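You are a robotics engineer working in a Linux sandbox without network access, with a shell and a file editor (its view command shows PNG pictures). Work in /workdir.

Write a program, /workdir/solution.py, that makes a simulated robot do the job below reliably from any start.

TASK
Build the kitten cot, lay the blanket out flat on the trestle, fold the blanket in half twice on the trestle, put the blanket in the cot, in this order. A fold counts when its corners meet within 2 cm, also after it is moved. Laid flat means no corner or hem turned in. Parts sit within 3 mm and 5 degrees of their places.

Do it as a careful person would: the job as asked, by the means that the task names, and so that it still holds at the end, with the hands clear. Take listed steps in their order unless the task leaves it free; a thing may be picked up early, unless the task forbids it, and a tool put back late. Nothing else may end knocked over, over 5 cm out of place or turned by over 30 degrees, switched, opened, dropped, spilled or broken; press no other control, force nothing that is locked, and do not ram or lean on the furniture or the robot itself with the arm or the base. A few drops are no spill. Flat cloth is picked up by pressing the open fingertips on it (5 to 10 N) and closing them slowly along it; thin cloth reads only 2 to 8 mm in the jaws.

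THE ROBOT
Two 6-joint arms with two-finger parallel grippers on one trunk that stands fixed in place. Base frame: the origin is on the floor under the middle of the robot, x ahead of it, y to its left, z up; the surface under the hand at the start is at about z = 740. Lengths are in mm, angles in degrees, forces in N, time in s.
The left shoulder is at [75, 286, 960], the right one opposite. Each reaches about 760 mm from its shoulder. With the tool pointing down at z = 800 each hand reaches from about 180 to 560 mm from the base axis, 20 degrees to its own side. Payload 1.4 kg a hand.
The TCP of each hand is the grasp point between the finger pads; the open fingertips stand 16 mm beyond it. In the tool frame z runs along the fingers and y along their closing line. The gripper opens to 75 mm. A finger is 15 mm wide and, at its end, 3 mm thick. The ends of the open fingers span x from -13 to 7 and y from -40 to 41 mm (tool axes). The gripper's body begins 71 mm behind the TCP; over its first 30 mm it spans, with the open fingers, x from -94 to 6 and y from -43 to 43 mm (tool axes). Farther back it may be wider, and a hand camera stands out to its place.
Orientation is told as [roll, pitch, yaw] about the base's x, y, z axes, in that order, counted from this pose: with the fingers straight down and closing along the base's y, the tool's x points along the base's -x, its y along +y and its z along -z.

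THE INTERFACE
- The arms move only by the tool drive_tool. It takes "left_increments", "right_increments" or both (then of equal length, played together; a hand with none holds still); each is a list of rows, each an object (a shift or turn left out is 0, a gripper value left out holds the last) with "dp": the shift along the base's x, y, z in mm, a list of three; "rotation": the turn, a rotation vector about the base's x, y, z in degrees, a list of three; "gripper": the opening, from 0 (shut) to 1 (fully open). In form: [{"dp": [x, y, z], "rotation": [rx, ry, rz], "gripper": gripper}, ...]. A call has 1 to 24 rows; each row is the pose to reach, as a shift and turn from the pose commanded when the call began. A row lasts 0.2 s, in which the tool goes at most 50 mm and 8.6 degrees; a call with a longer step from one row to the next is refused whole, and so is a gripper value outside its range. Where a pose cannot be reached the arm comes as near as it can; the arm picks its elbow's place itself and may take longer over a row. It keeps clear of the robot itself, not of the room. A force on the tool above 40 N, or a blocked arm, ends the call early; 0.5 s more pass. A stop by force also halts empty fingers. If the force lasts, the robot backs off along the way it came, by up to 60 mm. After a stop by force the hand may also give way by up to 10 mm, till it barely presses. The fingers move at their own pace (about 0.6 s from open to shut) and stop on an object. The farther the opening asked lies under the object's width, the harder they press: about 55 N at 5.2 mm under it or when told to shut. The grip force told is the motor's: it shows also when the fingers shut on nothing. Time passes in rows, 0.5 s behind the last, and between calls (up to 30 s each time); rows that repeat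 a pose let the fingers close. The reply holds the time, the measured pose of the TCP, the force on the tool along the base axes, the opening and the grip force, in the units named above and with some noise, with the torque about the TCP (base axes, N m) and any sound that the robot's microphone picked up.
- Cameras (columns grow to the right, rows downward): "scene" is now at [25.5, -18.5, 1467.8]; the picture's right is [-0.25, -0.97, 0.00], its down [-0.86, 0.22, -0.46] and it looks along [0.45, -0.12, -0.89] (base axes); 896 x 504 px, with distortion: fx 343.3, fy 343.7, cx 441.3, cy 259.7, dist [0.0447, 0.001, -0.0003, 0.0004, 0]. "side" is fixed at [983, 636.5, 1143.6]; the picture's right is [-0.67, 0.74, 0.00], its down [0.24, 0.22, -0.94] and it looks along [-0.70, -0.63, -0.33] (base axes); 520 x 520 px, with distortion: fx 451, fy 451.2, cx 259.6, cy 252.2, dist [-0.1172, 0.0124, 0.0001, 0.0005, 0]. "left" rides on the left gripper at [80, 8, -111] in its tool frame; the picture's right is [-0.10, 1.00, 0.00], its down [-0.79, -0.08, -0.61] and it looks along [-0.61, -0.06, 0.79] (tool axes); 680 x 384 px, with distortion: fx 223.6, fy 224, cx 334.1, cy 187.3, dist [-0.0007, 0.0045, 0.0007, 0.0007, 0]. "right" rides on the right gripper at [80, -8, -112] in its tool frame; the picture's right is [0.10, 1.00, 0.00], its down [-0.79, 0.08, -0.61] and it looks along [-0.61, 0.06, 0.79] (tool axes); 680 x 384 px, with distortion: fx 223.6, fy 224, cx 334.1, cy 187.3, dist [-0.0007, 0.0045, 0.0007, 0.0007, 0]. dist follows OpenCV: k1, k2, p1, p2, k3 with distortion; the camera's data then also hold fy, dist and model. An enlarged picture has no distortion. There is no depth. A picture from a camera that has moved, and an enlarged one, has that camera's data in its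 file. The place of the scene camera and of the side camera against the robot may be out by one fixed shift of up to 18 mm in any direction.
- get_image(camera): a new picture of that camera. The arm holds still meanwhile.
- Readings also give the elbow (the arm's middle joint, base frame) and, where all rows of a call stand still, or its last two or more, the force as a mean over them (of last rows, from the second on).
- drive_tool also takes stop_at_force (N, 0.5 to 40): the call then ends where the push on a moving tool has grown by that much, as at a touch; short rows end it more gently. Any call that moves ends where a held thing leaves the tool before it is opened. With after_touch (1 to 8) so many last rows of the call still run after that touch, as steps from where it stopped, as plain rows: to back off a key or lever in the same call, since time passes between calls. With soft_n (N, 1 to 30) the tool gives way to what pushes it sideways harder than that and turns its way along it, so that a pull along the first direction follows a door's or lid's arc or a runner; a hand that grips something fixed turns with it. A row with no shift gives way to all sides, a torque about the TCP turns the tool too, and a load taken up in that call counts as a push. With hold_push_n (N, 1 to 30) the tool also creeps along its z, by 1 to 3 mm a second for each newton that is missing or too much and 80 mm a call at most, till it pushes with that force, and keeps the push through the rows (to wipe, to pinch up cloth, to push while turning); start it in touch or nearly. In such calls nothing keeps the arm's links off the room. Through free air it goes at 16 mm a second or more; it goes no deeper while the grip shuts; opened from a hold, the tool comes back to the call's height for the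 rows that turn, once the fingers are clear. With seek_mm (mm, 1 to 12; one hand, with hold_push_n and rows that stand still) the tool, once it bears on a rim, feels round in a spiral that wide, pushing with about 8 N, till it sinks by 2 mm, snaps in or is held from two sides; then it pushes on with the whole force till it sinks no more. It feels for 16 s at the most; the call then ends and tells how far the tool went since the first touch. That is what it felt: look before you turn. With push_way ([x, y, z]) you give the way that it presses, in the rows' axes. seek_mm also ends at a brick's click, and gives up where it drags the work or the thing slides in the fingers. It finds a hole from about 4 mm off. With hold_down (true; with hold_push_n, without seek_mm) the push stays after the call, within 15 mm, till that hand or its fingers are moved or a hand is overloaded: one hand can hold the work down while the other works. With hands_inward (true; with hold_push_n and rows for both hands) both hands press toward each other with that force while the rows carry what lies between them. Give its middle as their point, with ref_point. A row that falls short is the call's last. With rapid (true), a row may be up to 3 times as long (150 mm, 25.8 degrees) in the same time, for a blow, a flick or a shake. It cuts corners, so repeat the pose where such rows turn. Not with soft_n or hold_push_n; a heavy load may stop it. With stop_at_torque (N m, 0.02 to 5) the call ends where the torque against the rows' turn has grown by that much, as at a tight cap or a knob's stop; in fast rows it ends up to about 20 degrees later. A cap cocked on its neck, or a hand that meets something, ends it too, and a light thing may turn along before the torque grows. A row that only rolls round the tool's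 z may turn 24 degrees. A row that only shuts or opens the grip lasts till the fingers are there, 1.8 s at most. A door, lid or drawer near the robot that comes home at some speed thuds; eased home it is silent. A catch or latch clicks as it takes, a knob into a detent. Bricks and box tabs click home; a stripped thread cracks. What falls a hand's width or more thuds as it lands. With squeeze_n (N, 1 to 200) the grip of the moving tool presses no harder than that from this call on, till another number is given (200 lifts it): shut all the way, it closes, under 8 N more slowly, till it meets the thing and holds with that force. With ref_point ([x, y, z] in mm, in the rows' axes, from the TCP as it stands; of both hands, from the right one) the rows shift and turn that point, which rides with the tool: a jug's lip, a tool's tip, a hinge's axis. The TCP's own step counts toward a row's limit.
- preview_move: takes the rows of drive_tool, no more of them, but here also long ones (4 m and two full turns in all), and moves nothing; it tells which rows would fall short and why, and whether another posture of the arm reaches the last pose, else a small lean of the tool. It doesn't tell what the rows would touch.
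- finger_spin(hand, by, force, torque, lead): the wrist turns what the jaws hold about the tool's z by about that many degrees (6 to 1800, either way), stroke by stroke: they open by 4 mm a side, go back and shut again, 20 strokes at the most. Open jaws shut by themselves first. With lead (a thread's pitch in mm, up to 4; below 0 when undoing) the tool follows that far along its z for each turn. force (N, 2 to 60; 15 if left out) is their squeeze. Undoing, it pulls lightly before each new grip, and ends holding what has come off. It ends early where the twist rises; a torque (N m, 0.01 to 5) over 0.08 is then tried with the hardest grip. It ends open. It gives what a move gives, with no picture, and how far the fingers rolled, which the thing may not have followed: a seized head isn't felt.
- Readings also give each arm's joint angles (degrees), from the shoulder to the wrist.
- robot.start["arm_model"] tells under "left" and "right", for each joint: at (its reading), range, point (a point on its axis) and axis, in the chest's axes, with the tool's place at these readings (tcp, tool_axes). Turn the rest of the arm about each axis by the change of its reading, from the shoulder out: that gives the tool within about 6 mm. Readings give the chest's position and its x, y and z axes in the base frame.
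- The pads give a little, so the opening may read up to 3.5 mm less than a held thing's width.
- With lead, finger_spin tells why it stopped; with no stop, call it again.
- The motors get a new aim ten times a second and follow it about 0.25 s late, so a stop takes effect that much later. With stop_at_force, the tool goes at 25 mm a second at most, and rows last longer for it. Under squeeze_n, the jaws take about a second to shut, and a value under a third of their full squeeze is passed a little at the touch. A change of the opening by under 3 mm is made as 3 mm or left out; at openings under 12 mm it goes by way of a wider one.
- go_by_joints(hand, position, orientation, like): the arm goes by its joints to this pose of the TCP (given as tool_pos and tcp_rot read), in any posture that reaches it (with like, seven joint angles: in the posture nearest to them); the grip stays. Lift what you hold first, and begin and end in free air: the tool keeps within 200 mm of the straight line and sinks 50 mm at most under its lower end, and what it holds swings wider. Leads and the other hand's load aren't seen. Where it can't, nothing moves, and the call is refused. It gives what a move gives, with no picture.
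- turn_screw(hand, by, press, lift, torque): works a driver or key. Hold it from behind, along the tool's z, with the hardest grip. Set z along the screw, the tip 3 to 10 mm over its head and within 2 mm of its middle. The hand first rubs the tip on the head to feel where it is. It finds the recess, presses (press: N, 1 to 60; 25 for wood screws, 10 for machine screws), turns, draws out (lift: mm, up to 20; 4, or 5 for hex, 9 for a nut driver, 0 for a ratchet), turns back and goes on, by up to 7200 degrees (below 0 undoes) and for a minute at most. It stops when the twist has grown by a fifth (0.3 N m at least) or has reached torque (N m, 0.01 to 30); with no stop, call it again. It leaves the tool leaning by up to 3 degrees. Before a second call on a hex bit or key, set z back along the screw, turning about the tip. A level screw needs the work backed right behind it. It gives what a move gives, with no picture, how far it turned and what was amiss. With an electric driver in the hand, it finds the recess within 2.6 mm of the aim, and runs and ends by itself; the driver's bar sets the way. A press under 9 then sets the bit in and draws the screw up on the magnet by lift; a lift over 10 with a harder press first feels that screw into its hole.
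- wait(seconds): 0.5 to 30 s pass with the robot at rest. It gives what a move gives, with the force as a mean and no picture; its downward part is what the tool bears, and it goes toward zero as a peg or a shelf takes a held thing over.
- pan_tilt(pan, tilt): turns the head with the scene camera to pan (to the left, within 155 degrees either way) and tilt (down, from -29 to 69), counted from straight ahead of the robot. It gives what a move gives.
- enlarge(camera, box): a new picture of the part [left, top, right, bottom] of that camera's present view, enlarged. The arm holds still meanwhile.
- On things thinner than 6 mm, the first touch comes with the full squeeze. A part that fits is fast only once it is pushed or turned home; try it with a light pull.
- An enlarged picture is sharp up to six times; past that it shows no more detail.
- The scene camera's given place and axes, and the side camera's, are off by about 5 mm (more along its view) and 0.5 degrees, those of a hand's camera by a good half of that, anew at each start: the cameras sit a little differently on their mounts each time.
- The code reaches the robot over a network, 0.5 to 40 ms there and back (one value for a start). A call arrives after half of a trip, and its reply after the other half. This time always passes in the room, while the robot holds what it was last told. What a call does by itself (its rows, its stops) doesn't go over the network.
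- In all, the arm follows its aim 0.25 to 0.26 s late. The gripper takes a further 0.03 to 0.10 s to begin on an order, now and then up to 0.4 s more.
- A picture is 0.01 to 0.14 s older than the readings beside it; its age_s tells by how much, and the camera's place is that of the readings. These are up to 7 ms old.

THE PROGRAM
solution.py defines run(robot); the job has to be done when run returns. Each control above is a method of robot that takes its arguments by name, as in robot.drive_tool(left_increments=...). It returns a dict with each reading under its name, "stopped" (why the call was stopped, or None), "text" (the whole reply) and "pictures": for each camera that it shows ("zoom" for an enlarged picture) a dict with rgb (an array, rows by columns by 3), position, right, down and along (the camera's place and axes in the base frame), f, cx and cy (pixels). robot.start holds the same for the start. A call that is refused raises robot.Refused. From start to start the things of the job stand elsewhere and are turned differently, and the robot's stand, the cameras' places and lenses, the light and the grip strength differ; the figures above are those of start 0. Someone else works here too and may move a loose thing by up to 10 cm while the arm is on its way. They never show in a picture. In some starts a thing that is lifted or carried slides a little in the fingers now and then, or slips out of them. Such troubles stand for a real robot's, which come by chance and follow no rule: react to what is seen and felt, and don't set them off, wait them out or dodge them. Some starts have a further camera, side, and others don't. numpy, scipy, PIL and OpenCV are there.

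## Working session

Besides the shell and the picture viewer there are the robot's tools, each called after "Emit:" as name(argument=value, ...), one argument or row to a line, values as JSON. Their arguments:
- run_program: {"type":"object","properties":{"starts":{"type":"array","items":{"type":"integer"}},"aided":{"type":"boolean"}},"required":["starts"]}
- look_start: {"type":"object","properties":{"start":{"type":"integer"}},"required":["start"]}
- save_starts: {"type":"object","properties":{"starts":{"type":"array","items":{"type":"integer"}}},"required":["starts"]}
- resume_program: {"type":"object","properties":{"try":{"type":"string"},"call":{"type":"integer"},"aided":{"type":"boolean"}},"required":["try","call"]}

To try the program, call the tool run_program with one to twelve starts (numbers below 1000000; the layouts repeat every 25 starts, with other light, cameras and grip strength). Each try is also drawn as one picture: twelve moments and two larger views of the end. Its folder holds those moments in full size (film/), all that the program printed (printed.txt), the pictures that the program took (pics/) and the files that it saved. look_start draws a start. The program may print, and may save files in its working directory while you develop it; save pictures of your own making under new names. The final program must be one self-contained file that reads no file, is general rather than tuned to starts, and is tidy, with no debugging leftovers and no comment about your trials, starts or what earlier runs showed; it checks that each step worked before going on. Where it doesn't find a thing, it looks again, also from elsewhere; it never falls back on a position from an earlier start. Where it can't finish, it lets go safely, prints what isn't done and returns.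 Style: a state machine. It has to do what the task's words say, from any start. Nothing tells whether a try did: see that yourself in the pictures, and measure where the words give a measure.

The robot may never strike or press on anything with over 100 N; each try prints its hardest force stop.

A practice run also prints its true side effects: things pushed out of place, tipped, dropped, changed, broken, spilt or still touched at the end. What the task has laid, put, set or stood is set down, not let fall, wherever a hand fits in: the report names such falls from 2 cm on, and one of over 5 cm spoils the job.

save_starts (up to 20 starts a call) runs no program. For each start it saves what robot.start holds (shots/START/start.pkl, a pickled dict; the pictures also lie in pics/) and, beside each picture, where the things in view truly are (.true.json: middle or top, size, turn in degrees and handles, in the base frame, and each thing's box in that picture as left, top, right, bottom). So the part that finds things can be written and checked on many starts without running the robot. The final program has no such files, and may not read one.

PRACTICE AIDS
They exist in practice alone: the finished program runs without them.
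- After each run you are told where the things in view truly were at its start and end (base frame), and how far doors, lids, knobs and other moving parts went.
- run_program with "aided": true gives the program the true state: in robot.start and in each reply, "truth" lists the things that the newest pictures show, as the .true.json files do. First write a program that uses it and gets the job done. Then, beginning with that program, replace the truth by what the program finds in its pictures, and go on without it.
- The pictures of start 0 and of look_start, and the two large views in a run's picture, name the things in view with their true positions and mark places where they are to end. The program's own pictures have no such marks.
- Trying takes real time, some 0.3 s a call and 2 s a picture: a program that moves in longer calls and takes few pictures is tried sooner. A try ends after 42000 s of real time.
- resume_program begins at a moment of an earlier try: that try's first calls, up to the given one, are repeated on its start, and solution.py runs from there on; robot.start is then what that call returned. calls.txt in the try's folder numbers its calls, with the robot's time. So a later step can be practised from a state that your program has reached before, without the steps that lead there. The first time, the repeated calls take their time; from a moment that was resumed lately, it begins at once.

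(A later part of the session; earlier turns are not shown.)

```bash
cd /workdir && cat src/e_survey.py src/f_reach.py
```

```text
# ---------------------------------------------------------------- finding the things

HAND_MARKS = np.array([(0, 38, 0), (0, -38, 0), (86, 0, -120)], float)
RESTS = [np.array(q, float) for q in ((135, 35, 55, 80, 0, 0), (-15, 5, 80, 75, 0, 0), (100, -12, 95, 80, 0, 0))]


def rest_pose(hand, which=0):
    return tool_pose(hand, RESTS[which] * (SIDE[hand], 1, 1, 1, 1, 1))


def colour_masks(picture):
    red, blue = tints(picture.rgb)
    light = cv2.GaussianBlur(picture.rgb[..., 1], (0, 0), 0.8)
    green = (red < -0.11) & (blue > -0.42) & (blue < -0.04)
    level = np.median(light[green]) if green.any() else 100.0
    return {"green": green, "lawn": (red < 0) & (blue < -0.45),
            "wood": (red > 0.13) & (red < 0.5) & (blue < -0.3),
            "cloth": (red > 0.17) & (blue > -0.14) & (red + blue > 0.17),
            "white": (np.abs(red - 0.02) < 0.11) & (blue > -0.26) & (light > min(1.05 * level, 150))}


def largest(mask, share=1.0):
    """The largest patch of a mask, with those that have a given share of its size."""
    labels = ndimage.label(mask)[0]
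    sizes = np.bincount(labels.ravel(), mask.ravel())
    return (sizes >= max(share * sizes.max(), 1))[labels]


def opened(mask, size):
    return cv2.morphologyEx(mask.view(np.uint8), cv2.MORPH_OPEN, np.ones((size, size), np.uint8)).view(bool)


class Outline:
    """The blanket's silhouette, laid onto the trestle: points 2 mm apart, counter-clockwise."""

    def __init__(self, picture, on_table, needed=True, level=TABLE_Z + 4):
        self.picture, self.points = picture, np.zeros((0, 3))
        mask = opened(colour_masks(picture)["cloth"], 3).view(np.uint8)
        mask = cv2.morphologyEx(mask, cv2.MORPH_CLOSE, np.ones((3, 3), np.uint8))
        rims = [picture.on_level(rim[:, 0], level) for rim in
                cv2.findContours(mask, cv2.RETR_EXTERNAL, cv2.CHAIN_APPROX_NONE)[0] if len(rim) > 60]
        rims = [rim for rim in rims if on_table(rim).mean() > 0.5 and abs(enclosed(rim)) > 8000]
        if rims:
            rim = max(rims, key=lambda rim: abs(enclosed(rim)))
            rim = ndimage.gaussian_filter1d(rim if enclosed(rim) > 0 else rim[::-1], 1.5, axis=0, mode="wrap")
            rim = np.r_[rim, rim[:1]]
            run = np.r_[0, np.cumsum(norm(np.diff(rim, axis=0)))]
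            self.points = np.stack([np.interp(np.arange(0, run[-1] - 1, 2.0), run, c) for c in rim.T], 1)
            self.area = enclosed(self.points)
        elif needed:
            raise Trouble("the blanket is not in sight")

    def tips(self):
        """The points where the outline sticks out, the most corner-like first."""
        points, tips = self.points, []
        bend = turning(points, 12)
        for index in np.flatnonzero((bend == ndimage.maximum_filter1d(bend, 21, mode="wrap")) & (bend > 35)):
            near = (index + np.arange(-4, 5)) % len(points)
            tips.append(Tip(points, near[np.argmax(turning(points, 4)[near])]))
        return sorted(tips, key=lambda tip: -tip.score)


class Tip:
    """A point of an outline, with the two edges that meet there and how much it looks like a true corner."""

    def __init__(self, points, index):
        self.index, self.point = index, points[index]
        arms = [points[(index + way * np.arange(2, 16)) % len(points)] for way in (1, -1)]
        self.edges = unit([arm[-4:].mean(0) - arm[:4].mean(0) for arm in arms])
        self.inward = heading(self.edges.sum(0))
        self.angle = np.degrees(np.arccos(self.edges[0] @ self.edges[1]))
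        self.bow = max(np.abs(np.cross(edge, arm - arm.mean(0))[:, 2]).max() for edge, arm in zip(self.edges, arms))
        self.score = np.exp(-((self.angle - 88) / 22) ** 2 - (self.bow / 1.5) ** 2)


def turning(points, span):
    """By how many degrees a closed line turns left over a span of points on either side."""
    before, after = points - np.roll(points, span, 0), np.roll(points, -span, 0) - points
    return np.degrees(np.arctan2(np.cross(before, after)[:, 2], (before * after).sum(1)))


def enclosed(points):
    return np.cross(points, np.roll(points, -1, 0))[:, 2].sum() / 2


class Scene:
    """Where the things of the job are, as far as they have been seen."""

    def __init__(self, rig):
        self.rig = rig
        self.table = self.table_size = self.cot = self.leaflet = self.rack = self.heap = None
        self.boards, self.seated, self.sightings = {}, [], {hand: [] for hand in HANDS}

    def boxes(self, *left_out):
        items = [(pose, np.concatenate(BOARDS[name])) for name, pose in self.boards.items() if name not in left_out]
        if self.cot is not None and "cot" not in left_out:
            items += [(self.cot, part) for part in COT_BOXES]
        if self.heap is not None and "blanket" not in left_out:
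            items.append(self.heap)
        if self.rack is not None and "rack" not in left_out:
            items.append((self.rack, RACK))
        if self.leaflet is not None and "leaflet" not in left_out:
            items.append((self.leaflet @ frame(turn(EX, -26.6)), block((-210, 210), (0, 110), (0, 297))))
        return BODY + Boxes(items + ([] if "table" in left_out else TABLE_TOP.items))

    def rest(self, hands=HANDS, which=0):
        self.rig.travel({hand: rest_pose(hand, which) for hand in hands}, self.boxes())

    def step_aside(self, hands, points):
        """Moves arms as little as it takes for the head camera to see the points."""
        rig, goals = self.rig, {}
        for hand in hands:
            if sight(rig.view.eye, points, rig.balls(hand)).min() > 12:
                continue
            now = rig.posture(hand)
            joints = np.array([(SIDE[hand] * swing, *bends, 0, np.clip(now[5] + SIDE[hand] * swing - now[0], -100, 100))
                               for swing in range(-40, 146, 5)
                               for bends in ((-12, 110, 70), (10, 95, 65), (35, 60, 70), (60, 30, 60))], float)
            balls = arm_balls(hand, joints)
            costs = (np.abs(joints - now).max(1) + 6 * np.maximum(15 - sight(rig.view.eye, points, balls).min(1), 0)
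                     + 1e3 * (np.minimum(clearance(balls, self.boxes()), between(balls, rig.balls(OTHER[hand]))) < 35))
            goals[hand] = tool_pose(hand, joints[np.argmin(costs)])
        if goals:
            rig.travel(goals, self.boxes())

    def make_way(self, hand, poses):
        """Takes the other arm out of the way of a hand that is to go to these poses."""
        rig = self.rig
        balls = arm_balls(hand, solve_arm(hand, np.asarray(poses))[0], load=rig.load[hand])
        for which in (2, 0):
            if between(balls, rig.balls(OTHER[hand])).min() < 80:
                self.rest([OTHER[hand]], which)

    def close_up(self, points, boards=(), solids=()):
        """A close-up in which the arms, the beam and the given boards and solids count as hidden."""
        rig = self.rig
        picture = rig.close_up(points, 8)
        picture.hidden = fill(picture, [BEAM + 3 * EX, *solids] + [apply(self.boards[name], part * (1.02, 1.6, 1.03))
                                                                   for name in boards for part in BOARDS[name]])
        for hand in HANDS:
            picture.hidden |= shade(picture, arm_balls(hand, rig.joints(hand), rig.gap(hand)), 9)
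        return picture

    def see_board(self, name, pose, loose):
        """The pose of a board near a guess, or None."""
        solids = [apply(self.rack, RACK)] + ([] if self.leaflet is None else [apply(self.leaflet, LEAFLET[0])])
        if pose[2, 3] < TABLE_Z + POST_TOP - 20:
            solids += [apply(self.cot, part) for part in COT_BOXES[1:]]
        picture = self.close_up(apply(pose, np.concatenate(BOARDS[name])), set(self.boards) - {name}, solids)
        guess = pose
        for reach in (20, 6):
            pose, support = fit_shape([picture], BOARDS[name], pose, colourless, reach, loose)
        trace("board", name, support, (inverse(guess) @ pose)[:3, 3], turn_vector((inverse(guess) @ pose)[:3, :3]), board=name, pose=inverse(self.cot) @ pose, show=(picture, BOARDS[name], pose))
        return pose if support > 0.55 else None

    def balance_colours(self):
        """Scales the colours so that the robot's own grey beam has none."""
        view = self.rig.view
        pixels = view.pixels(block(np.linspace(60, 135, 12), np.linspace(-200, 200, 40), [900]))
        colour = np.median(sample(cv2.blur(view.rgb, (5, 5)), pixels[view.shows(pixels, 3)]), 0)
        if np.isfinite(colour).all():
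            self.rig.gains = self.rig.gains * np.clip(colour[1] / colour, 0.8, 1.25)

    def find_table(self, view):
        top = largest(opened(colour_masks(view)["green"], 5), 0.06)
        if top.sum() < 0.04 * top.size:
            return False
        rim = np.concatenate(cv2.findContours(top.view(np.uint8), cv2.RETR_EXTERNAL, cv2.CHAIN_APPROX_NONE)[0])
        centre, size, angle = cv2.minAreaRect(view.on_level(rim[:, 0], TABLE_Z)[:, :2].astype(np.float32))
        angle += 90 * (size[0] > size[1])
        angle += 180 * (toward(angle)[:2] @ centre < 0)
        self.table, self.table_size = frame(turn(EZ, angle), at_height(centre, TABLE_Z)), np.sort(size)
        return True

    def face_table(self):
        """Turns the head to the trestle, where it then stays."""
        rig = self.rig
        for pan in (None, 0, 50, -50):
            if pan is not None:
                rig.reading = rig.robot.pan_tilt(pan=pan, tilt=55)
            if self.find_table(rig.look()):
                ahead = unit(at_height(self.table[:3, 3], 0)) + self.table[:3, 0]
                rig.reading = rig.robot.pan_tilt(pan=float(heading(ahead)) - 4, tilt=55)
                if self.find_table(rig.look()):
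                    return
        raise Trouble("the trestle is not in sight")

    def places(self, step, inset):
        x, y = self.table_size / 2 - inset
        return apply(self.table, block(np.arange(-x, x, step), np.arange(-y, y, step), [0]))

    def evidence(self, colour, hidden=()):
        """+1 where the head camera shows a colour, -1 where it shows another, 0 where it can't tell."""
        view = self.rig.view
        masks = colour_masks(view)
        against = np.any([mask for name, mask in masks.items() if name not in (colour, "wood")], 0)
        unseen = fill(view, [BEAM, *hidden])
        for hand in HANDS:
            unseen |= shade(view, self.rig.balls(hand), 6)
            shoulder, elbow = arm_points(hand, self.rig.joints(hand))[0][:2]
            unseen |= shade(view, (np.linspace(shoulder, elbow, 8), np.full(8, 40)))
        return (masks[colour].astype(np.float32) - against) * ~unseen

    def find_cot(self):
        """Measures the cot where it was last seen, or else searches the trestle for it."""
        for guess in (self.cot, None):
            if guess is None:
                guess, _ = search_shape(self.rig.look(), COT, self.evidence("wood"), self.places(30, 120),
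                                        np.arange(0, 180, 10))
                old = self.table[:3, 0] if self.cot is None else self.cot[:3, 1]
                guess = guess @ frame(turn(EZ, 180 * (guess[:3, 1] @ old < 0)))
            picture = self.close_up(apply(guess, np.concatenate(COT)), self.boards)
            loose = (2, 20) if self.cot is None else ((0.3, 0.3, 5), (20, 20, 2))
            for reach in (30, 10):
                guess, support = fit_shape([picture], COT, guess, wooden, reach, loose)
            trace("cot", guess[:3, 3], heading(guess[:3, 0]), support)
            if support > 0.5:
                self.cot = guess
                self.boards.update({name: guess @ SEATS[name] for name in self.seated})
                return
        raise Trouble("the cot is not in sight")

    def level_camera(self):
        """Corrects the head camera so that the cot stands level on the trestle."""
        rig = self.rig
        change = shift(rig.view.eye) @ frame(turn(np.degrees(np.cross(self.cot[:3, 2], EZ)))) @ shift(-rig.view.eye)
        change = shift(0, 0, TABLE_Z - (change @ self.cot)[2, 3]) @ change
        rig.correction, rig.view.pose, self.cot = (change @ pose for pose in (rig.correction, rig.view.pose, self.cot))

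    def find_leaflet(self):
        view = self.rig.view
        yaws = heading(self.table[:3, 0]) - 90 + np.arange(-48, 49, 8)
        pose, score = search_shape(view, LEAFLET, self.evidence("white"), self.places(25, 130), yaws)
        if score > 0.4:
            for reach in (40, 12):
                pose, support = fit_shape([view], LEAFLET, pose, colourless, reach, ((0.1, 0.1, 5), (20, 20, 0.5)))
            trace("leaflet", pose[:3, 3], heading(pose[:3, 0]), score, support)
            self.leaflet = pose

    def find_rack(self, names):
        """Finds the rack by the boards that still stand in it."""
        parts = [apply(RACK_SLOT[name], part) for name in names for part in BOARDS[name]]
        hidden = [] if self.leaflet is None else [apply(self.leaflet, LEAFLET[0] * (1.04, 1.1, 1.03) + (0, -8, 0))]
        hidden += [apply(pose, part) for name, pose in self.boards.items() if name not in names for part in BOARDS[name]]
        view = self.rig.view
        evidence = self.evidence("white", hidden)
        evidence *= fill(view, [apply(self.table, block(*[(-s / 2 + 8, s / 2 - 8) for s in self.table_size], [0]))])
        places = self.places(14, 60)
        near = cv2.dilate(opened(evidence > 0, 2).view(np.uint8), np.ones((31, 31), np.uint8))
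        places = places[sample(near, view.pixels(places + 50 * EZ)) > 0]
        if not len(places):
            return False
        pose, score = search_shape(view, parts, evidence, places, np.arange(0, 360, 6))
        picture = self.rig.close_up(apply(pose, np.concatenate(parts)), 8)
        for reach in (14, 5):
            pose, support = fit_shape([picture], parts, pose, colourless, reach, ((0.2, 0.2, 4), (15, 15, 1)))
        trace("rack", pose[:3, 3], heading(pose[:3, 0]), score, support)
        if support > 0.55:
            self.rack = pose
            self.boards.update({name: pose @ RACK_SLOT[name] for name in names})
        return support > 0.55

    def seek_rack(self, names):
        for which in range(len(RESTS)):
            if which:
                self.rest(which=which)
                self.rig.look()
            if self.find_rack(names):
                return
        raise Trouble("the boards are not in sight")

    def see_hand(self, hand, reach):
        """The pose of a hand as the head camera sees it, or None."""
        rig = self.rig
        pose = rig.pose(hand)
        parts, rest = gripper_shape(hand, rig.gap(hand))
        picture = rig.close_up(apply(pose, np.concatenate(parts)), 16)
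        for reach in (reach, reach / 2, 5):
            pose, support = fit_shape([picture], parts, pose, dark_grey, reach, (3, 8),
                                      [apply(pose, part) for part in rest])
        trace("hand", hand, pose[:3, 3] - rig.pose(hand)[:3, 3], support)
        return pose if support > 0.65 else None

    def showing_postures(self, hand, count):
        """Varied postures over the work in which the head camera sees the fingers and the hand's camera."""
        rig, eye, rng = self.rig, self.rig.view.eye, np.random.default_rng(count)
        spots = apply(self.table, rng.uniform((-330, -480, 60), (60, 420, 230), (40000, 3)))
        turns = Rotation.from_euler("xyz", rng.uniform(-1, 1, (len(spots), 3)) * (50, 60, 130), True).as_matrix()
        poses = frame(turns @ DOWN, spots)
        joints, slack = rig.solve(hand, poses)
        joints, poses = joints[slack > 12], poses[slack > 12]
        marks = apply(poses, HAND_MARKS)
        behind = eye + (marks - eye) * (eye[2] - TABLE_Z) / (eye[2] - marks[..., 2:])
        facing = np.einsum("nij,ni->nj", poses[:, :3, :3], unit(eye - poses[:, :3, 3]))
        centres, radii = arm_balls(hand, joints, fingers=False)
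        joints = joints[self.on_table(behind, 40).all(1)
                        & ((behind[..., 0] > 240) | (np.abs(behind[..., 1]) > 620)).all(1)
                        & (facing[:, 2] > -0.75) & (np.abs(facing[:, 1]) < 0.75)
                        & (sight(eye, behind, (centres[:, :-2], radii[:-2])).min(1) > 22)
                        & (sight(eye, behind, rig.balls(OTHER[hand])).min(1) > 30)
                        & (clearance(arm_balls(hand, joints), self.boxes()) > 40)]
        spread = np.c_[joints[:, 3:] * (1, 1, 0.5), tool_pose(hand, joints)[:, :3, 3] / 3]
        chosen = [np.argmin(norm(spread - spread.mean(0)))]
        while len(chosen) < count:
            nearest = np.min([norm(spread - spread[i]) for i in chosen], 0)
            chosen.append(np.argsort(nearest)[int(0.97 * len(nearest))])
        trace("postures", hand, len(joints))
        tour = [rig.joints(hand)]
        while chosen:
            tour.append(joints[chosen.pop(int(np.argmin(np.abs(joints[chosen] - tour[-1]).max(1))))])
        return tour[1:]

    def check_hand(self, hand, reach=14):
        """Adds a sighting of a hand, if there is one to be had, and refits its arm's calibration."""
        rig, seen = self.rig, self.see_hand(hand, reach)
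        if seen is None:
            return
        marks = apply(seen, HAND_MARKS)
        self.sightings[hand].append((rig.told(hand), marks))
        told, marks = map(np.array, zip(*self.sightings[hand]))
        rays = unit(marks - rig.view.eye)

        def misses(values):
            error = apply(tool_pose(hand, Calibration(hand, values).joints(told)), HAND_MARKS) - marks - 3.0 * rays
            error -= 0.7 * rays * (error * rays).sum(-1, keepdims=True)
            return np.r_[np.ravel(error / (1 + (error / 3) ** 2) ** 0.25) / 1.5, values / Calibration.SPREAD]

        fit = optimize.least_squares(misses, rig.calibration[hand].values, x_scale=Calibration.SPREAD)
        trace("calibration", hand, len(told), fit.x[:9], fit.cost)
        aim = rig.calibration[hand].told(rig.posture(hand))
        rig.calibration[hand] = Calibration(hand, fit.x)
        rig.goal[hand] = tool_pose(hand, rig.calibration[hand].joints(aim))

    def calibrate(self):
        """Shows each hand to the head camera in several postures."""
        rig = self.rig
        for hand in HANDS:
            for count in (7, 10):
                if len(self.sightings[hand]) < 5:
                    for posture in self.showing_postures(hand, count):
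                        rig.travel({hand: tool_pose(hand, posture)}, self.boxes(), {hand: 75}, more=True)
                        rig.stay([hand])
                        self.check_hand(hand, 40 if len(self.sightings[hand]) < 3 else 20)
            if len(self.sightings[hand]) < 4:
                raise Trouble("the %s hand was not seen well enough" % hand)
            self.rest([hand], 2)

    def find_blanket(self):
        """The blanket's outline, from a close-up of where it was or else from a search of the trestle."""
        rig = self.rig
        for search in (self.heap is None, True):
            if search:
                around = Outline(rig.look(), self.on_table).points
            else:
                around = apply(self.heap[0], self.heap[1] * (1, 1, 0))
            picture = rig.close_up(around, 14)
            outline = Outline(picture, self.on_table, search)
            if len(outline.points) and picture.shows(picture.pixels(outline.points), 3).all():
                break
        self.expect_blanket(outline.points)
        return outline

    def expect_blanket(self, points):
        centre, size, angle = cv2.minAreaRect(np.asarray(points)[:, :2].astype(np.float32))
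        self.heap = (frame(turn(EZ, angle), at_height(centre, TABLE_Z)),
                     block(*[(-s / 2, s / 2) for s in size], (0, 75)))

    def on_table(self, points, inset=0.0):
        return (np.abs(apply(inverse(self.table), points)[..., :2]) < self.table_size / 2 - inset).all(-1)

    def survey(self):
        self.balance_colours()
        self.rest()
        self.face_table()
        self.find_cot()
        self.level_camera()
        self.find_table(self.rig.view)
        self.find_leaflet()
        self.find_blanket()
        self.seek_rack(list(BOARDS))
        self.rest(which=2)
        self.calibrate()


# ---------------------------------------------------------------- choosing the hand's attitude along a path

def attitudes(twists, sways, nods):
    """Turns of the tool about the vertical, about its closing line and across that line."""
    angles = block(twists, sways, nods)
    return angles, Rotation.from_euler("ZXY", angles[:, [0, 2, 1]], True).as_matrix() @ DOWN


LEVEL = attitudes(np.arange(-50, 51, 10), np.arange(-55, 56, 5), (-4, 0, 4))
FREE = attitudes(np.arange(-90, 91, 15), *[(-110, -95, -80, -65, -50, -36, -24, -12, 0, 12, 24, 36, 50, 65, 80, 95, 110)] * 2)


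class Station:
    """A point on a fingertip path.

    closing is the heading of the jaws' closing line and nod how far the fingers should point that way;
    care weighs leaving that attitude: by twisting, by swaying about the closing line and by nodding.
    """

    def __init__(self, point, closing, nod=0.0, care=(0.3, 0.3, 0.3), choices=FREE, opening=0.0, margin=12.0,
                 back=0.0):
        self.point, self.closing, self.nod, self.care = np.asarray(point, float), closing, nod, care
        self.choices, self.opening, self.margin, self.back = choices, opening, margin, back


WHY = []
def plan_path(rig, hand, stations, boxes, flip, start=None, others=None):
    """The best tool poses for a row of stations and their cost, or (None, inf).

    flip turns the hand by half a turn; others are the other arm's postures at these stations.
    """
    layers = []
    totals, before = np.zeros(1), None if start is None else start[None]
    for index, station in enumerate(stations):
        angles, turns = station.choices
        turns = turn(EZ, station.closing - 90) @ turns
        poses = frame(turns @ turn(EZ, 180 * flip), station.point - turns @ (TIP + station.back * EY))
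        joints, slack = rig.solve(hand, poses)
        costs = (((angles - (0, 0, station.nod)) * station.care / 20) ** 2).sum(1) + (np.maximum(14 - slack, 0) / 8) ** 2
        order = np.argsort(costs)
        order = order[slack[order] > 4][:600]
        balls = arm_balls(hand, joints[order], station.opening)
        room = np.minimum(clearance(balls, boxes), clearance(arm_balls(hand, joints[order], fingers=False), TABLE_TOP))
        if others is not None:
            room = np.minimum(room, between(balls, arm_balls(OTHER[hand], others[index], station.opening)))
        room = np.minimum(room, 3 * (apply(poses[order], [(-96, 0, -45)])[:, 0, 2] - TABLE_Z - 10))
        costs[order] += (np.maximum(station.margin + 20 - room, 0) / 14) ** 2
        order = order[room > station.margin][:250]
        if not len(order):
            WHY.append((hand, flip, index, len(room), round(room.max(initial=-99))))
            return None, np.inf
        steps = np.zeros((1, len(order)))
        if before is not None:
            steps = (((joints[order] - before[:, None]) / 50) ** 2).sum(-1)
        layers.append((poses[order], np.argmin(totals[:, None] + steps, 0)))
        totals, before = (totals[:, None] + steps).min(0) + costs[order], joints[order]
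    path, best = [], np.argmin(totals)
    for poses, back in reversed(layers):
        path.insert(0, poses[best])
        best = back[best]
    return np.array(path), totals.min()


def plan_paths(rig, stations, boxes, flips=None):
    """Paths for one hand or for two that keep clear of each other: ({hand: poses}, {hand: flip}, cost).

    With flips given, the hands already hold something and go on from where they are.
    """
    def options(hand, others=None):
        return [plan_path(rig, hand, stations[hand], boxes, flip, rig.posture(hand) if flips else None, others) + (flip,)
                for flip in ([flips[hand]] if flips else (0, 1))]

    def summary(plans):
        return ({hand: plan[0] for hand, plan in plans.items()}, {hand: plan[2] for hand, plan in plans.items()},
                sum(plan[1] for plan in plans.values()))

    alone = {}
    for hand in stations:
        alone[hand] = min(options(hand), key=lambda plan: plan[1])
        if alone[hand][0] is None:
            return summary(alone)
    postures = {hand: solve_arm(hand, plan[0])[0] for hand, plan in alone.items()}
    if len(alone) == 1 or between(*(arm_balls(hand, postures[hand], 60) for hand in HANDS)).min() > 25:
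        return summary(alone)
    return min((summary({**alone, hand: min(options(hand, postures[OTHER[hand]]), key=lambda plan: plan[1])})
                for hand in HANDS), key=lambda plan: plan[2])
```

```bash
cd /workdir && cat src/g_build.py
```

```text
# ---------------------------------------------------------------- building the cot

ENTRY = POST_TOP - COT_FLOOR
FEET = block((-138, 138), (-SLOT_Y, SLOT_Y), [0])
COT_RIM = np.r_[block((-149, 149), np.linspace(-188, 188, 9), [20]), block(np.linspace(-149, 149, 7), (-188, 188), [20])]
FOOT_MARKS = block((-134, -80, 80, 134), [0], (0, 40))
JAWS = 34.0


def plate_grasps(xs, zs, tilts):
    """Tool poses that close on the faces of an upright plate, in the plate's frame."""
    x, z, tilt, flip = np.array(list(itertools.product(xs, zs, tilts, (0, 180))), float).T
    return frame(about(1, np.radians(tilt)) @ DOWN @ about(2, np.radians(flip)), np.c_[x, 0 * x, z])


def on_board(name, points):
    flat = points.reshape(-1, 3)[:, ::2]
    hulls = [cv2.convexHull(part[:, ::2].astype(np.float32))[:, 0] for part in BOARDS[name]]
    return np.any([within(hull, flat) for hull in hulls], 0).reshape(points.shape[:-1])


def board_points(name, step):
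    points = block(np.linspace(-130, 130, round(260 / step) + 1), [0], np.arange(4, 150, step))
    return points[on_board(name, points)]


def board_grasps(name):
    """The grasps that have the pads on a board and keep its edge off the palm."""
    grasps = plate_grasps(range(-120, 121, 15), range(22, 135, 9), range(-96, 97, 12))
    pads = apply(grasps, [(6, 0, 17), (-6, 0, 17), (6, 0, -8), (-14, 0, -8)])
    grasps = grasps[(on_board(name, pads) & ((norm(pads - PAW) > 22) | (name != "headboard"))).all(1)]
    x, _, z = np.moveaxis((board_points(name, 7) - grasps[:, None, :3, 3]) @ grasps[:, :3, :3], -1, 0)
    return grasps[(z > np.where((x > -112) & (x < 22), -42, -85)).all(1)]


def strain(rig, hand, poses, boxes, opening=JAWS, margin=2.0):
    """How near tool poses are to the arm's limits and to obstacles; infinite where they can't be taken."""
    joints, slack = rig.solve(hand, poses)
    costs, fits = np.full(slack.shape, np.inf), slack > 3
    room = clearance(arm_balls(hand, joints[fits], opening), boxes) - margin
    costs[fits] = np.where(room > 0, (np.maximum(14 - slack[fits], 0) / 6) ** 2 + (np.maximum(10 - room, 0) / 8) ** 2, np.inf)
    return costs


def grasp_costs(rig, hand, name, place, grasps, lift, boxes):
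    """The cost of taking a board from a place, or setting it down there, with each grasp."""
    poses = np.array([place @ grasps, shift(lift * EZ) @ place @ grasps, place @ grasps @ shift(-55 * EZ)])
    costs = np.full(len(grasps), np.inf)
    fits = (solve_arm(hand, poses)[1] > 3).all(0)
    spare = on_board(name, grasps[fits, None, :3, 3] + np.outer([12, 20, 28, 36], EZ))
    costs[fits] = (strain(rig, hand, poses[:, fits], boxes).max(0) + (grasps[fits, 0, 3] / 130) ** 2
                   + 0.15 * (~spare).sum(1) ** 2)
    return costs


def drags(rng, count, longest):
    """Random pulls on the cot's rails: where each takes hold, and the cot's poses as it slides."""
    holds = np.c_[rng.choice([-141.5, 141.5], count), np.clip(rng.uniform(-200, 200, count), -130, 130), np.full(count, 50)]
    pulls = about(2, rng.uniform(0, 2 * np.pi, count))[..., 0] * longest / 4 * np.sqrt(rng.random((count, 1)))
    angles = np.cross(holds, pulls)[:, 2] / 195 ** 2
    step = frame(about(2, angles / 2)) @ frame(about(2, angles / 2), pulls)
    return holds, np.stack([np.linalg.matrix_power(step, k) for k in range(5)], 1)


def crowding(first, second):
    """How much two hands on one board are in each other's way."""
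    balls = hand_balls(JAWS)
    return (np.maximum(40 - between(*((apply(grips, balls[:, :3]), balls[:, 3]) for grips in (first, second))), 0) / 12) ** 2


def draw_lots(rng, costs, count):
    weights = np.exp(costs.min() - costs)
    return rng.choice(len(costs), count, p=weights / weights.sum())


class Builder:
    """Takes the boards from the rack, passes them from hand to hand and slides them into the cot's posts."""

    def __init__(self, rig, scene):
        self.rig, self.scene, self.rng = rig, scene, np.random.default_rng(0)
        self.grasps = {name: board_grasps(name) for name in BOARDS}
        self.holder = self.grip = None

    def approach(self, hand, pose, boxes):
        self.rig.travel({hand: pose @ shift(-55 * EZ)}, boxes, {hand: JAWS})

    def take(self, hand, pose):
        """Moves the open fingers over a board or a rail and closes them; tells whether they hold it."""
        rig = self.rig
        rig.move({hand: [pose @ shift(-50 * EZ), pose]}, bias=rig.sag([hand]), pace=0.5)
        rig.settle([hand], 2.5, 2)
        rig.stay([hand], {hand: 0})
        trace("took", hand, rig.gap(hand), (inverse(pose) @ rig.pose(hand))[:3, 3])
        if 4 < rig.gap(hand) < 15:
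            return True
        self.release(hand)
        return False

    def release(self, hand):
        rig = self.rig
        rig.move({hand: rig.pose(hand)}, bias=unbiased([hand]), more=True)
        rig.stay([hand], {hand: JAWS}, more=True)
        rig.load[hand] = ()
        rig.move({hand: rig.goal[hand] @ shift(-55 * EZ)})

    def drag_cot(self, cost_of, count):
        """Slides the cot by a rail to the pose of least cost that one pull can bring it to."""
        rig, scene = self.rig, self.scene
        holds, slides = drags(self.rng, count, 100)
        ends, around = scene.cot @ slides[:, -1], scene.boxes("cot", "table", *scene.seated)
        fits = scene.on_table(apply(ends, FEET), 12).all(1) & (around.distance(apply(ends, COT_RIM)).min(1) > 8)
        holds, slides, options = holds[fits], slides[fits], []
        costs = np.array([cost_of(end) for end in ends[fits]])
        for i, hand in itertools.product(np.argsort(costs)[:25], set(HANDS) - {self.holder}):
            grasps = frame(turn(EZ, 90), holds[i]) @ plate_grasps([0], [0], range(-60, 61, 10))
            poses = scene.cot @ slides[i][:, None] @ grasps
            strains = (strain(rig, hand, poses[0], scene.boxes("blanket"), margin=0)
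                       + strain(rig, hand, np.r_[poses, poses @ shift(-55 * EZ)], scene.boxes("cot", "blanket", *scene.seated)).max(0)
                       + (1 + grasps[:, 2, 2]))
            options.append((costs[i] + 0.3 * strains.min(), hand, poses[:, np.argmin(strains)]))
        cost, hand, poses = min(options, key=lambda option: option[0], default=(np.inf, None, None))
        if not np.isfinite(cost):
            raise Trouble("the cot can't be brought within reach")
        goal = poses[-1] @ inverse(poses[0]) @ scene.cot
        trace("drag", hand, cost, poses[0, :3, 3], poses[0, :3, 2], "to", goal[:3, 3], heading(goal[:3, 0]))
        scene.make_way(hand, poses)
        self.approach(hand, poses[0], scene.boxes())
        before = scene.cot
        scene.find_cot()
        if apart(before, scene.cot)[0] < 5 and self.take(hand, poses[0]):
            rig.move({hand: poses[1:]}, pace=0.25)
            rig.settle([hand], 4, 3)
            self.release(hand)
        scene.find_cot()

    def seat_costs(self, name, hand, cot, grasps):
        boxes = self.scene.boxes("cot", name, *self.scene.seated) + Boxes((cot, part) for part in COT_BOXES)
        costs = grasp_costs(self.rig, hand, name, cot @ SEATS[name], grasps, ENTRY + 14, boxes)
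        fits, entry = np.isfinite(costs), cot @ SEATS[name] @ shift(ENTRY * EZ)
        balls = arm_balls(hand, solve_arm(hand, entry @ grasps[fits])[0], 9)
        costs[fits] += (sight(self.rig.view.eye, apply(entry, FOOT_MARKS), balls) < 8).mean(1) ** 2
        return costs

    def bring_within_reach(self, name):
        def reach(cot):
            cramped = max(62 - BODY.distance(apply(cot @ SEATS[name], FOOT_MARKS + 90 * EZ)).min(), 0) / 8
            return cramped + min(np.sort(self.seat_costs(name, hand, cot, self.grasps[name]))[3] for hand in HANDS)

        scene = self.scene
        for allowed in (1.8, 2.6, 3.0, 3.5, 4.5):
            trace("reach", reach(scene.cot))
            if reach(scene.cot) < allowed:
                return
            self.drag_cot(lambda cot: reach(cot) + norm(apply(cot, FEET) - apply(scene.cot, FEET)).max() / 200,
                          300 if np.isfinite(reach(scene.cot)) else 1500)
        raise Trouble("the posts stay out of reach")

    def meeting_costs(self, name, places, grips):
        """How awkward it is for both hands to hold a board in each of these poses."""
        scene, eye = self.scene, self.rig.view.eye
        solved = {hand: self.rig.solve(hand, places @ [grip, grip @ shift(-55 * EZ)]) for hand, grip in grips.items()}
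        slack = np.min([slack for _, slack in solved.values()], (0, 1))
        fits = np.flatnonzero(slack > 6)[:1500]
        costs, places = np.full(len(places), np.inf), places[fits]
        balls = [arm_balls(hand, solved[hand][0][0, fits], JAWS) for hand in HANDS]
        points, boxes = apply(places, board_points(name, 45)), scene.boxes()
        backed = [arm_balls(hand, solved[hand][0][1, fits], JAWS) for hand in reversed(HANDS)]
        room = np.min([between(*balls), *map(between, balls, backed), boxes.distance(points).min(1)]
                      + [clearance(b, boxes) for b in balls + backed], 0)
        behind = eye + (points - eye) * (eye[2] - TABLE_Z) / (eye[2] - points[..., 2:])
        seen = ((np.minimum(*(sight(eye, behind, b) for b in balls)) > 5) & (behind[..., 0] > 220)
                & scene.on_table(behind) & (scene.boxes("table", "cot", "blanket").distance(behind) > 20))
        facing = np.abs((places[:, :3, 1] * unit(places[:, :3, 3] - eye)).sum(1))
        costs[fits] = ((np.maximum(40 - room, 0) / 12) ** 2 + (np.maximum(22 - slack[fits], 0) / 8) ** 2
                       + 3 * (1 - seen.mean(1)) + 4 * np.maximum(0.45 - facing, 0) + 1 - places[:, 2, 2]
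                       + 0.5 * (1 - places[:, :3, 0] @ scene.cot[:3, 0]))
        return costs

    def meeting(self, name, hand, grips, costs):
        """The best way to pass a board on: its cost, the giver's grip, the board's pose and the taker's grip."""
        cot, rng, count, grasps = self.scene.cot, self.rng, 40000, self.grasps[name]
        ends = self.seat_costs(name, OTHER[hand], cot, grasps)
        if ends.min() > 4.5:
            wanted = grasps[np.argmin(self.seat_costs(name, hand, cot, grasps))]
            ends = 8 + crowding(grasps, wanted[None])
        i, j = np.unique([draw_lots(rng, costs / 5, 20000), draw_lots(rng, ends / 5, 20000)], axis=1)
        costs = costs[i] + ends[j]
        pairs = draw_lots(rng, costs + crowding(grips[i], grasps[j]), count)
        draws = rng.uniform((240, -250, 860, -35, -35, -180), (460, 250, 1020, 35, 35, 180), (count, 6))
        for spread in (1.0, 0.6, 0.3, 0.0):
            places = frame(Rotation.from_euler("xyz", draws[:, 3:], True).as_matrix(), draws[:, :3])
            totals = costs[pairs] + self.meeting_costs(name, places, {hand: grips[i[pairs]], OTHER[hand]: grasps[j[pairs]]})
            best = np.repeat(np.argsort(totals)[:40], 25)
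            pairs, draws = pairs[best], draws[best] + spread * rng.normal(0, (30, 30, 20, 8, 8, 10), (len(best), 6))
        return totals[best[0]], grips[i[pairs[0]]], places[best[0]], grasps[j[pairs[0]]]

    def hold(self, name, hand, grip):
        self.holder, self.grip = hand, grip
        points = apply(inverse(grip), board_points(name, 28))
        self.rig.load[hand] = np.c_[points, np.full(len(points), 8)]

    def watch(self, name):
        """Measures how the board sits in the hand."""
        rig, hand = self.rig, self.holder
        if rig.gap(hand) < 4:
            raise Trouble("the %s slipped out" % name)
        guess = rig.pose(hand) @ inverse(self.grip)
        pose = self.scene.see_board(name, guess, ((1.5, 6, 1.5), (10, 2.5, 10)))
        if pose is not None:
            self.hold(name, hand, inverse(pose) @ rig.pose(hand))

    def fetch(self, name):
        rig, scene, grasps, options = self.rig, self.scene, self.grasps[name], []
        place = scene.boards[name]
        lift = 50 if place[2, 3] < TABLE_Z + 18 else TABLE_Z + POST_TOP + 20 - place[2, 3]
        for hand in HANDS:
            costs = grasp_costs(rig, hand, name, place, grasps, lift, scene.boxes(name))
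            if np.isfinite(costs).any():
                direct = costs + self.seat_costs(name, hand, scene.cot, grasps)
                cost, grip, _, _ = self.meeting(name, hand, grasps, costs)
                options += [(direct.min(), hand, grasps[np.argmin(direct)]), (cost + 1, hand, grip)]
        cost, hand, grip = min(options, key=lambda option: option[0], default=(np.inf, None, None))
        if not np.isfinite(cost):
            raise Trouble("the %s is out of reach" % name)
        trace("fetch", name, hand, cost, grip[:3, 3], grip[:3, 2])
        scene.make_way(hand, [place @ grip])
        self.approach(hand, place @ grip, scene.boxes())
        seen = scene.see_board(name, place, ((1, 0.3, 3), (10, 10, 1)))
        if seen is None or apart(seen, place)[0] > 12 or not self.take(hand, place @ grip):
            raise Trouble("the %s is not where it was" % name)
        del scene.boards[name]
        self.hold(name, hand, inverse(place) @ rig.pose(hand))
        rig.move({hand: shift(lift * EZ) @ rig.goal[hand]}, pace=0.25, bias={hand: rig.lean(hand, 2 * EZ)})
        self.watch(name)

    def can_insert(self, name):
        return self.seat_costs(name, self.holder, self.scene.cot, self.grip[None])[0] < 7

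    def pass_on(self, name):
        rig, scene, giver, taker = self.rig, self.scene, self.holder, OTHER[self.holder]
        cost, _, place, grip = self.meeting(name, giver, self.grip[None], np.zeros(1))
        if cost > 20:
            raise Trouble("the hands can't meet")
        trace("meeting", cost, place[:3, 3], place[:3, 0], place[:3, 2], grip[:3, 3], grip[:3, 2])
        scene.make_way(giver, [place @ self.grip])
        rig.travel({giver: place @ self.grip}, scene.boxes())
        self.watch(name)
        rig.move({giver: place @ self.grip}, bias=rig.sag([giver]))
        self.approach(taker, place @ grip, scene.boxes())
        self.watch(name)
        place = rig.pose(giver) @ inverse(self.grip)
        if not self.take(taker, place @ grip):
            raise Trouble("the other hand missed the %s" % name)
        self.hold(name, taker, self.grip @ inverse(rig.pose(giver)) @ rig.pose(taker))
        self.release(giver)
        scene.rest([giver], 2)

    def above(self, name, height, offset=(0, 0)):
        return self.scene.cot @ SEATS[name] @ shift(*offset, height) @ self.grip

    def feet(self, name):
        """How far the two ends of the held board's foot are from their places, in the cot's axes."""
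        ends = np.array([-BOARD_HALF * EX, BOARD_HALF * EX])
        return apply(inverse(self.scene.cot @ SEATS[name]) @ self.rig.pose(self.holder) @ inverse(self.grip), ends) - ends

    def enter(self, name, offset):
        """Lines the board up over the slots and lowers it, feeling round for them if it bears on the posts."""
        rig, hand = self.rig, self.holder
        for height in (ENTRY + 14, ENTRY + 8):
            self.watch(name)
            rig.move({hand: self.above(name, height, offset)}, bias=rig.sag([hand]))
        for _ in range(4):
            trace("feet", self.feet(name).ravel())
            if (np.abs(self.feet(name) - (*offset, ENTRY + 8)) < (1, 1.6, 3)).all():
                break
            rig.stay([hand], bias=rig.sag([hand], 0.7))
        rig.move({hand: self.above(name, ENTRY - 18, offset)}, pace=0.12)
        trace("entered", self.feet(name).ravel(), board=name)
        if self.feet(name)[:, 2].max() > ENTRY - 11:
            spiral = [offset + min(4 + angle / 80, 12) * toward(angle)[:2] for angle in range(0, 990, 45)]
            rig.move({hand: [self.above(name, ENTRY - 18, point) for point in spiral + [offset]]}, rows=24)
            trace("searched", self.feet(name).ravel(), board=name)
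        if self.feet(name)[:, 2].max() < ENTRY - 11:
            rig.move({hand: self.above(name, -8)}, pace=0.2)
            trace("down", self.feet(name).ravel(), board=name)
        return self.feet(name)[:, 2].max() < 5

    def insert(self, name):
        rig, scene, hand = self.rig, self.scene, self.holder
        scene.make_way(hand, [self.above(name, 0)])
        rig.travel({hand: self.above(name, ENTRY + 20)}, scene.boxes())
        away = unit((scene.cot[:3, 3] - rig.view.eye) @ scene.cot[:3, :2])
        for offset in (0, -4, 4, 0):
            scene.find_cot()
            if self.enter(name, offset * away):
                break
            rig.move({hand: self.above(name, ENTRY + 16)}, pace=0.3)
        else:
            raise Trouble("the %s does not go into the posts" % name)
        self.release(hand)
        self.holder, scene.boards[name] = None, scene.cot @ SEATS[name]

    def check_seat(self, name):
        scene = self.scene
        scene.step_aside(HANDS, apply(scene.boards[name], board_points(name, 45)))
        scene.find_cot()
        seat = scene.cot @ SEATS[name]
        pose = scene.see_board(name, seat, ((0.5, 5, 0.3), (2, 0.7, 10)))
        if pose is None:
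            raise Trouble("the %s is not in its posts" % name)
        scene.boards[name] = pose
        trace("seat", *apart(pose, seat), board=name)
        if np.less(apart(pose, seat), (6, 1.8)).all():
            scene.seated.append(name)
        return name in scene.seated

    def build(self, name):
        self.bring_within_reach(name)
        self.fetch(name)
        for _ in range(3):
            if self.can_insert(name):
                break
            self.pass_on(name)
        self.insert(name)
        self.check_seat(name)
```

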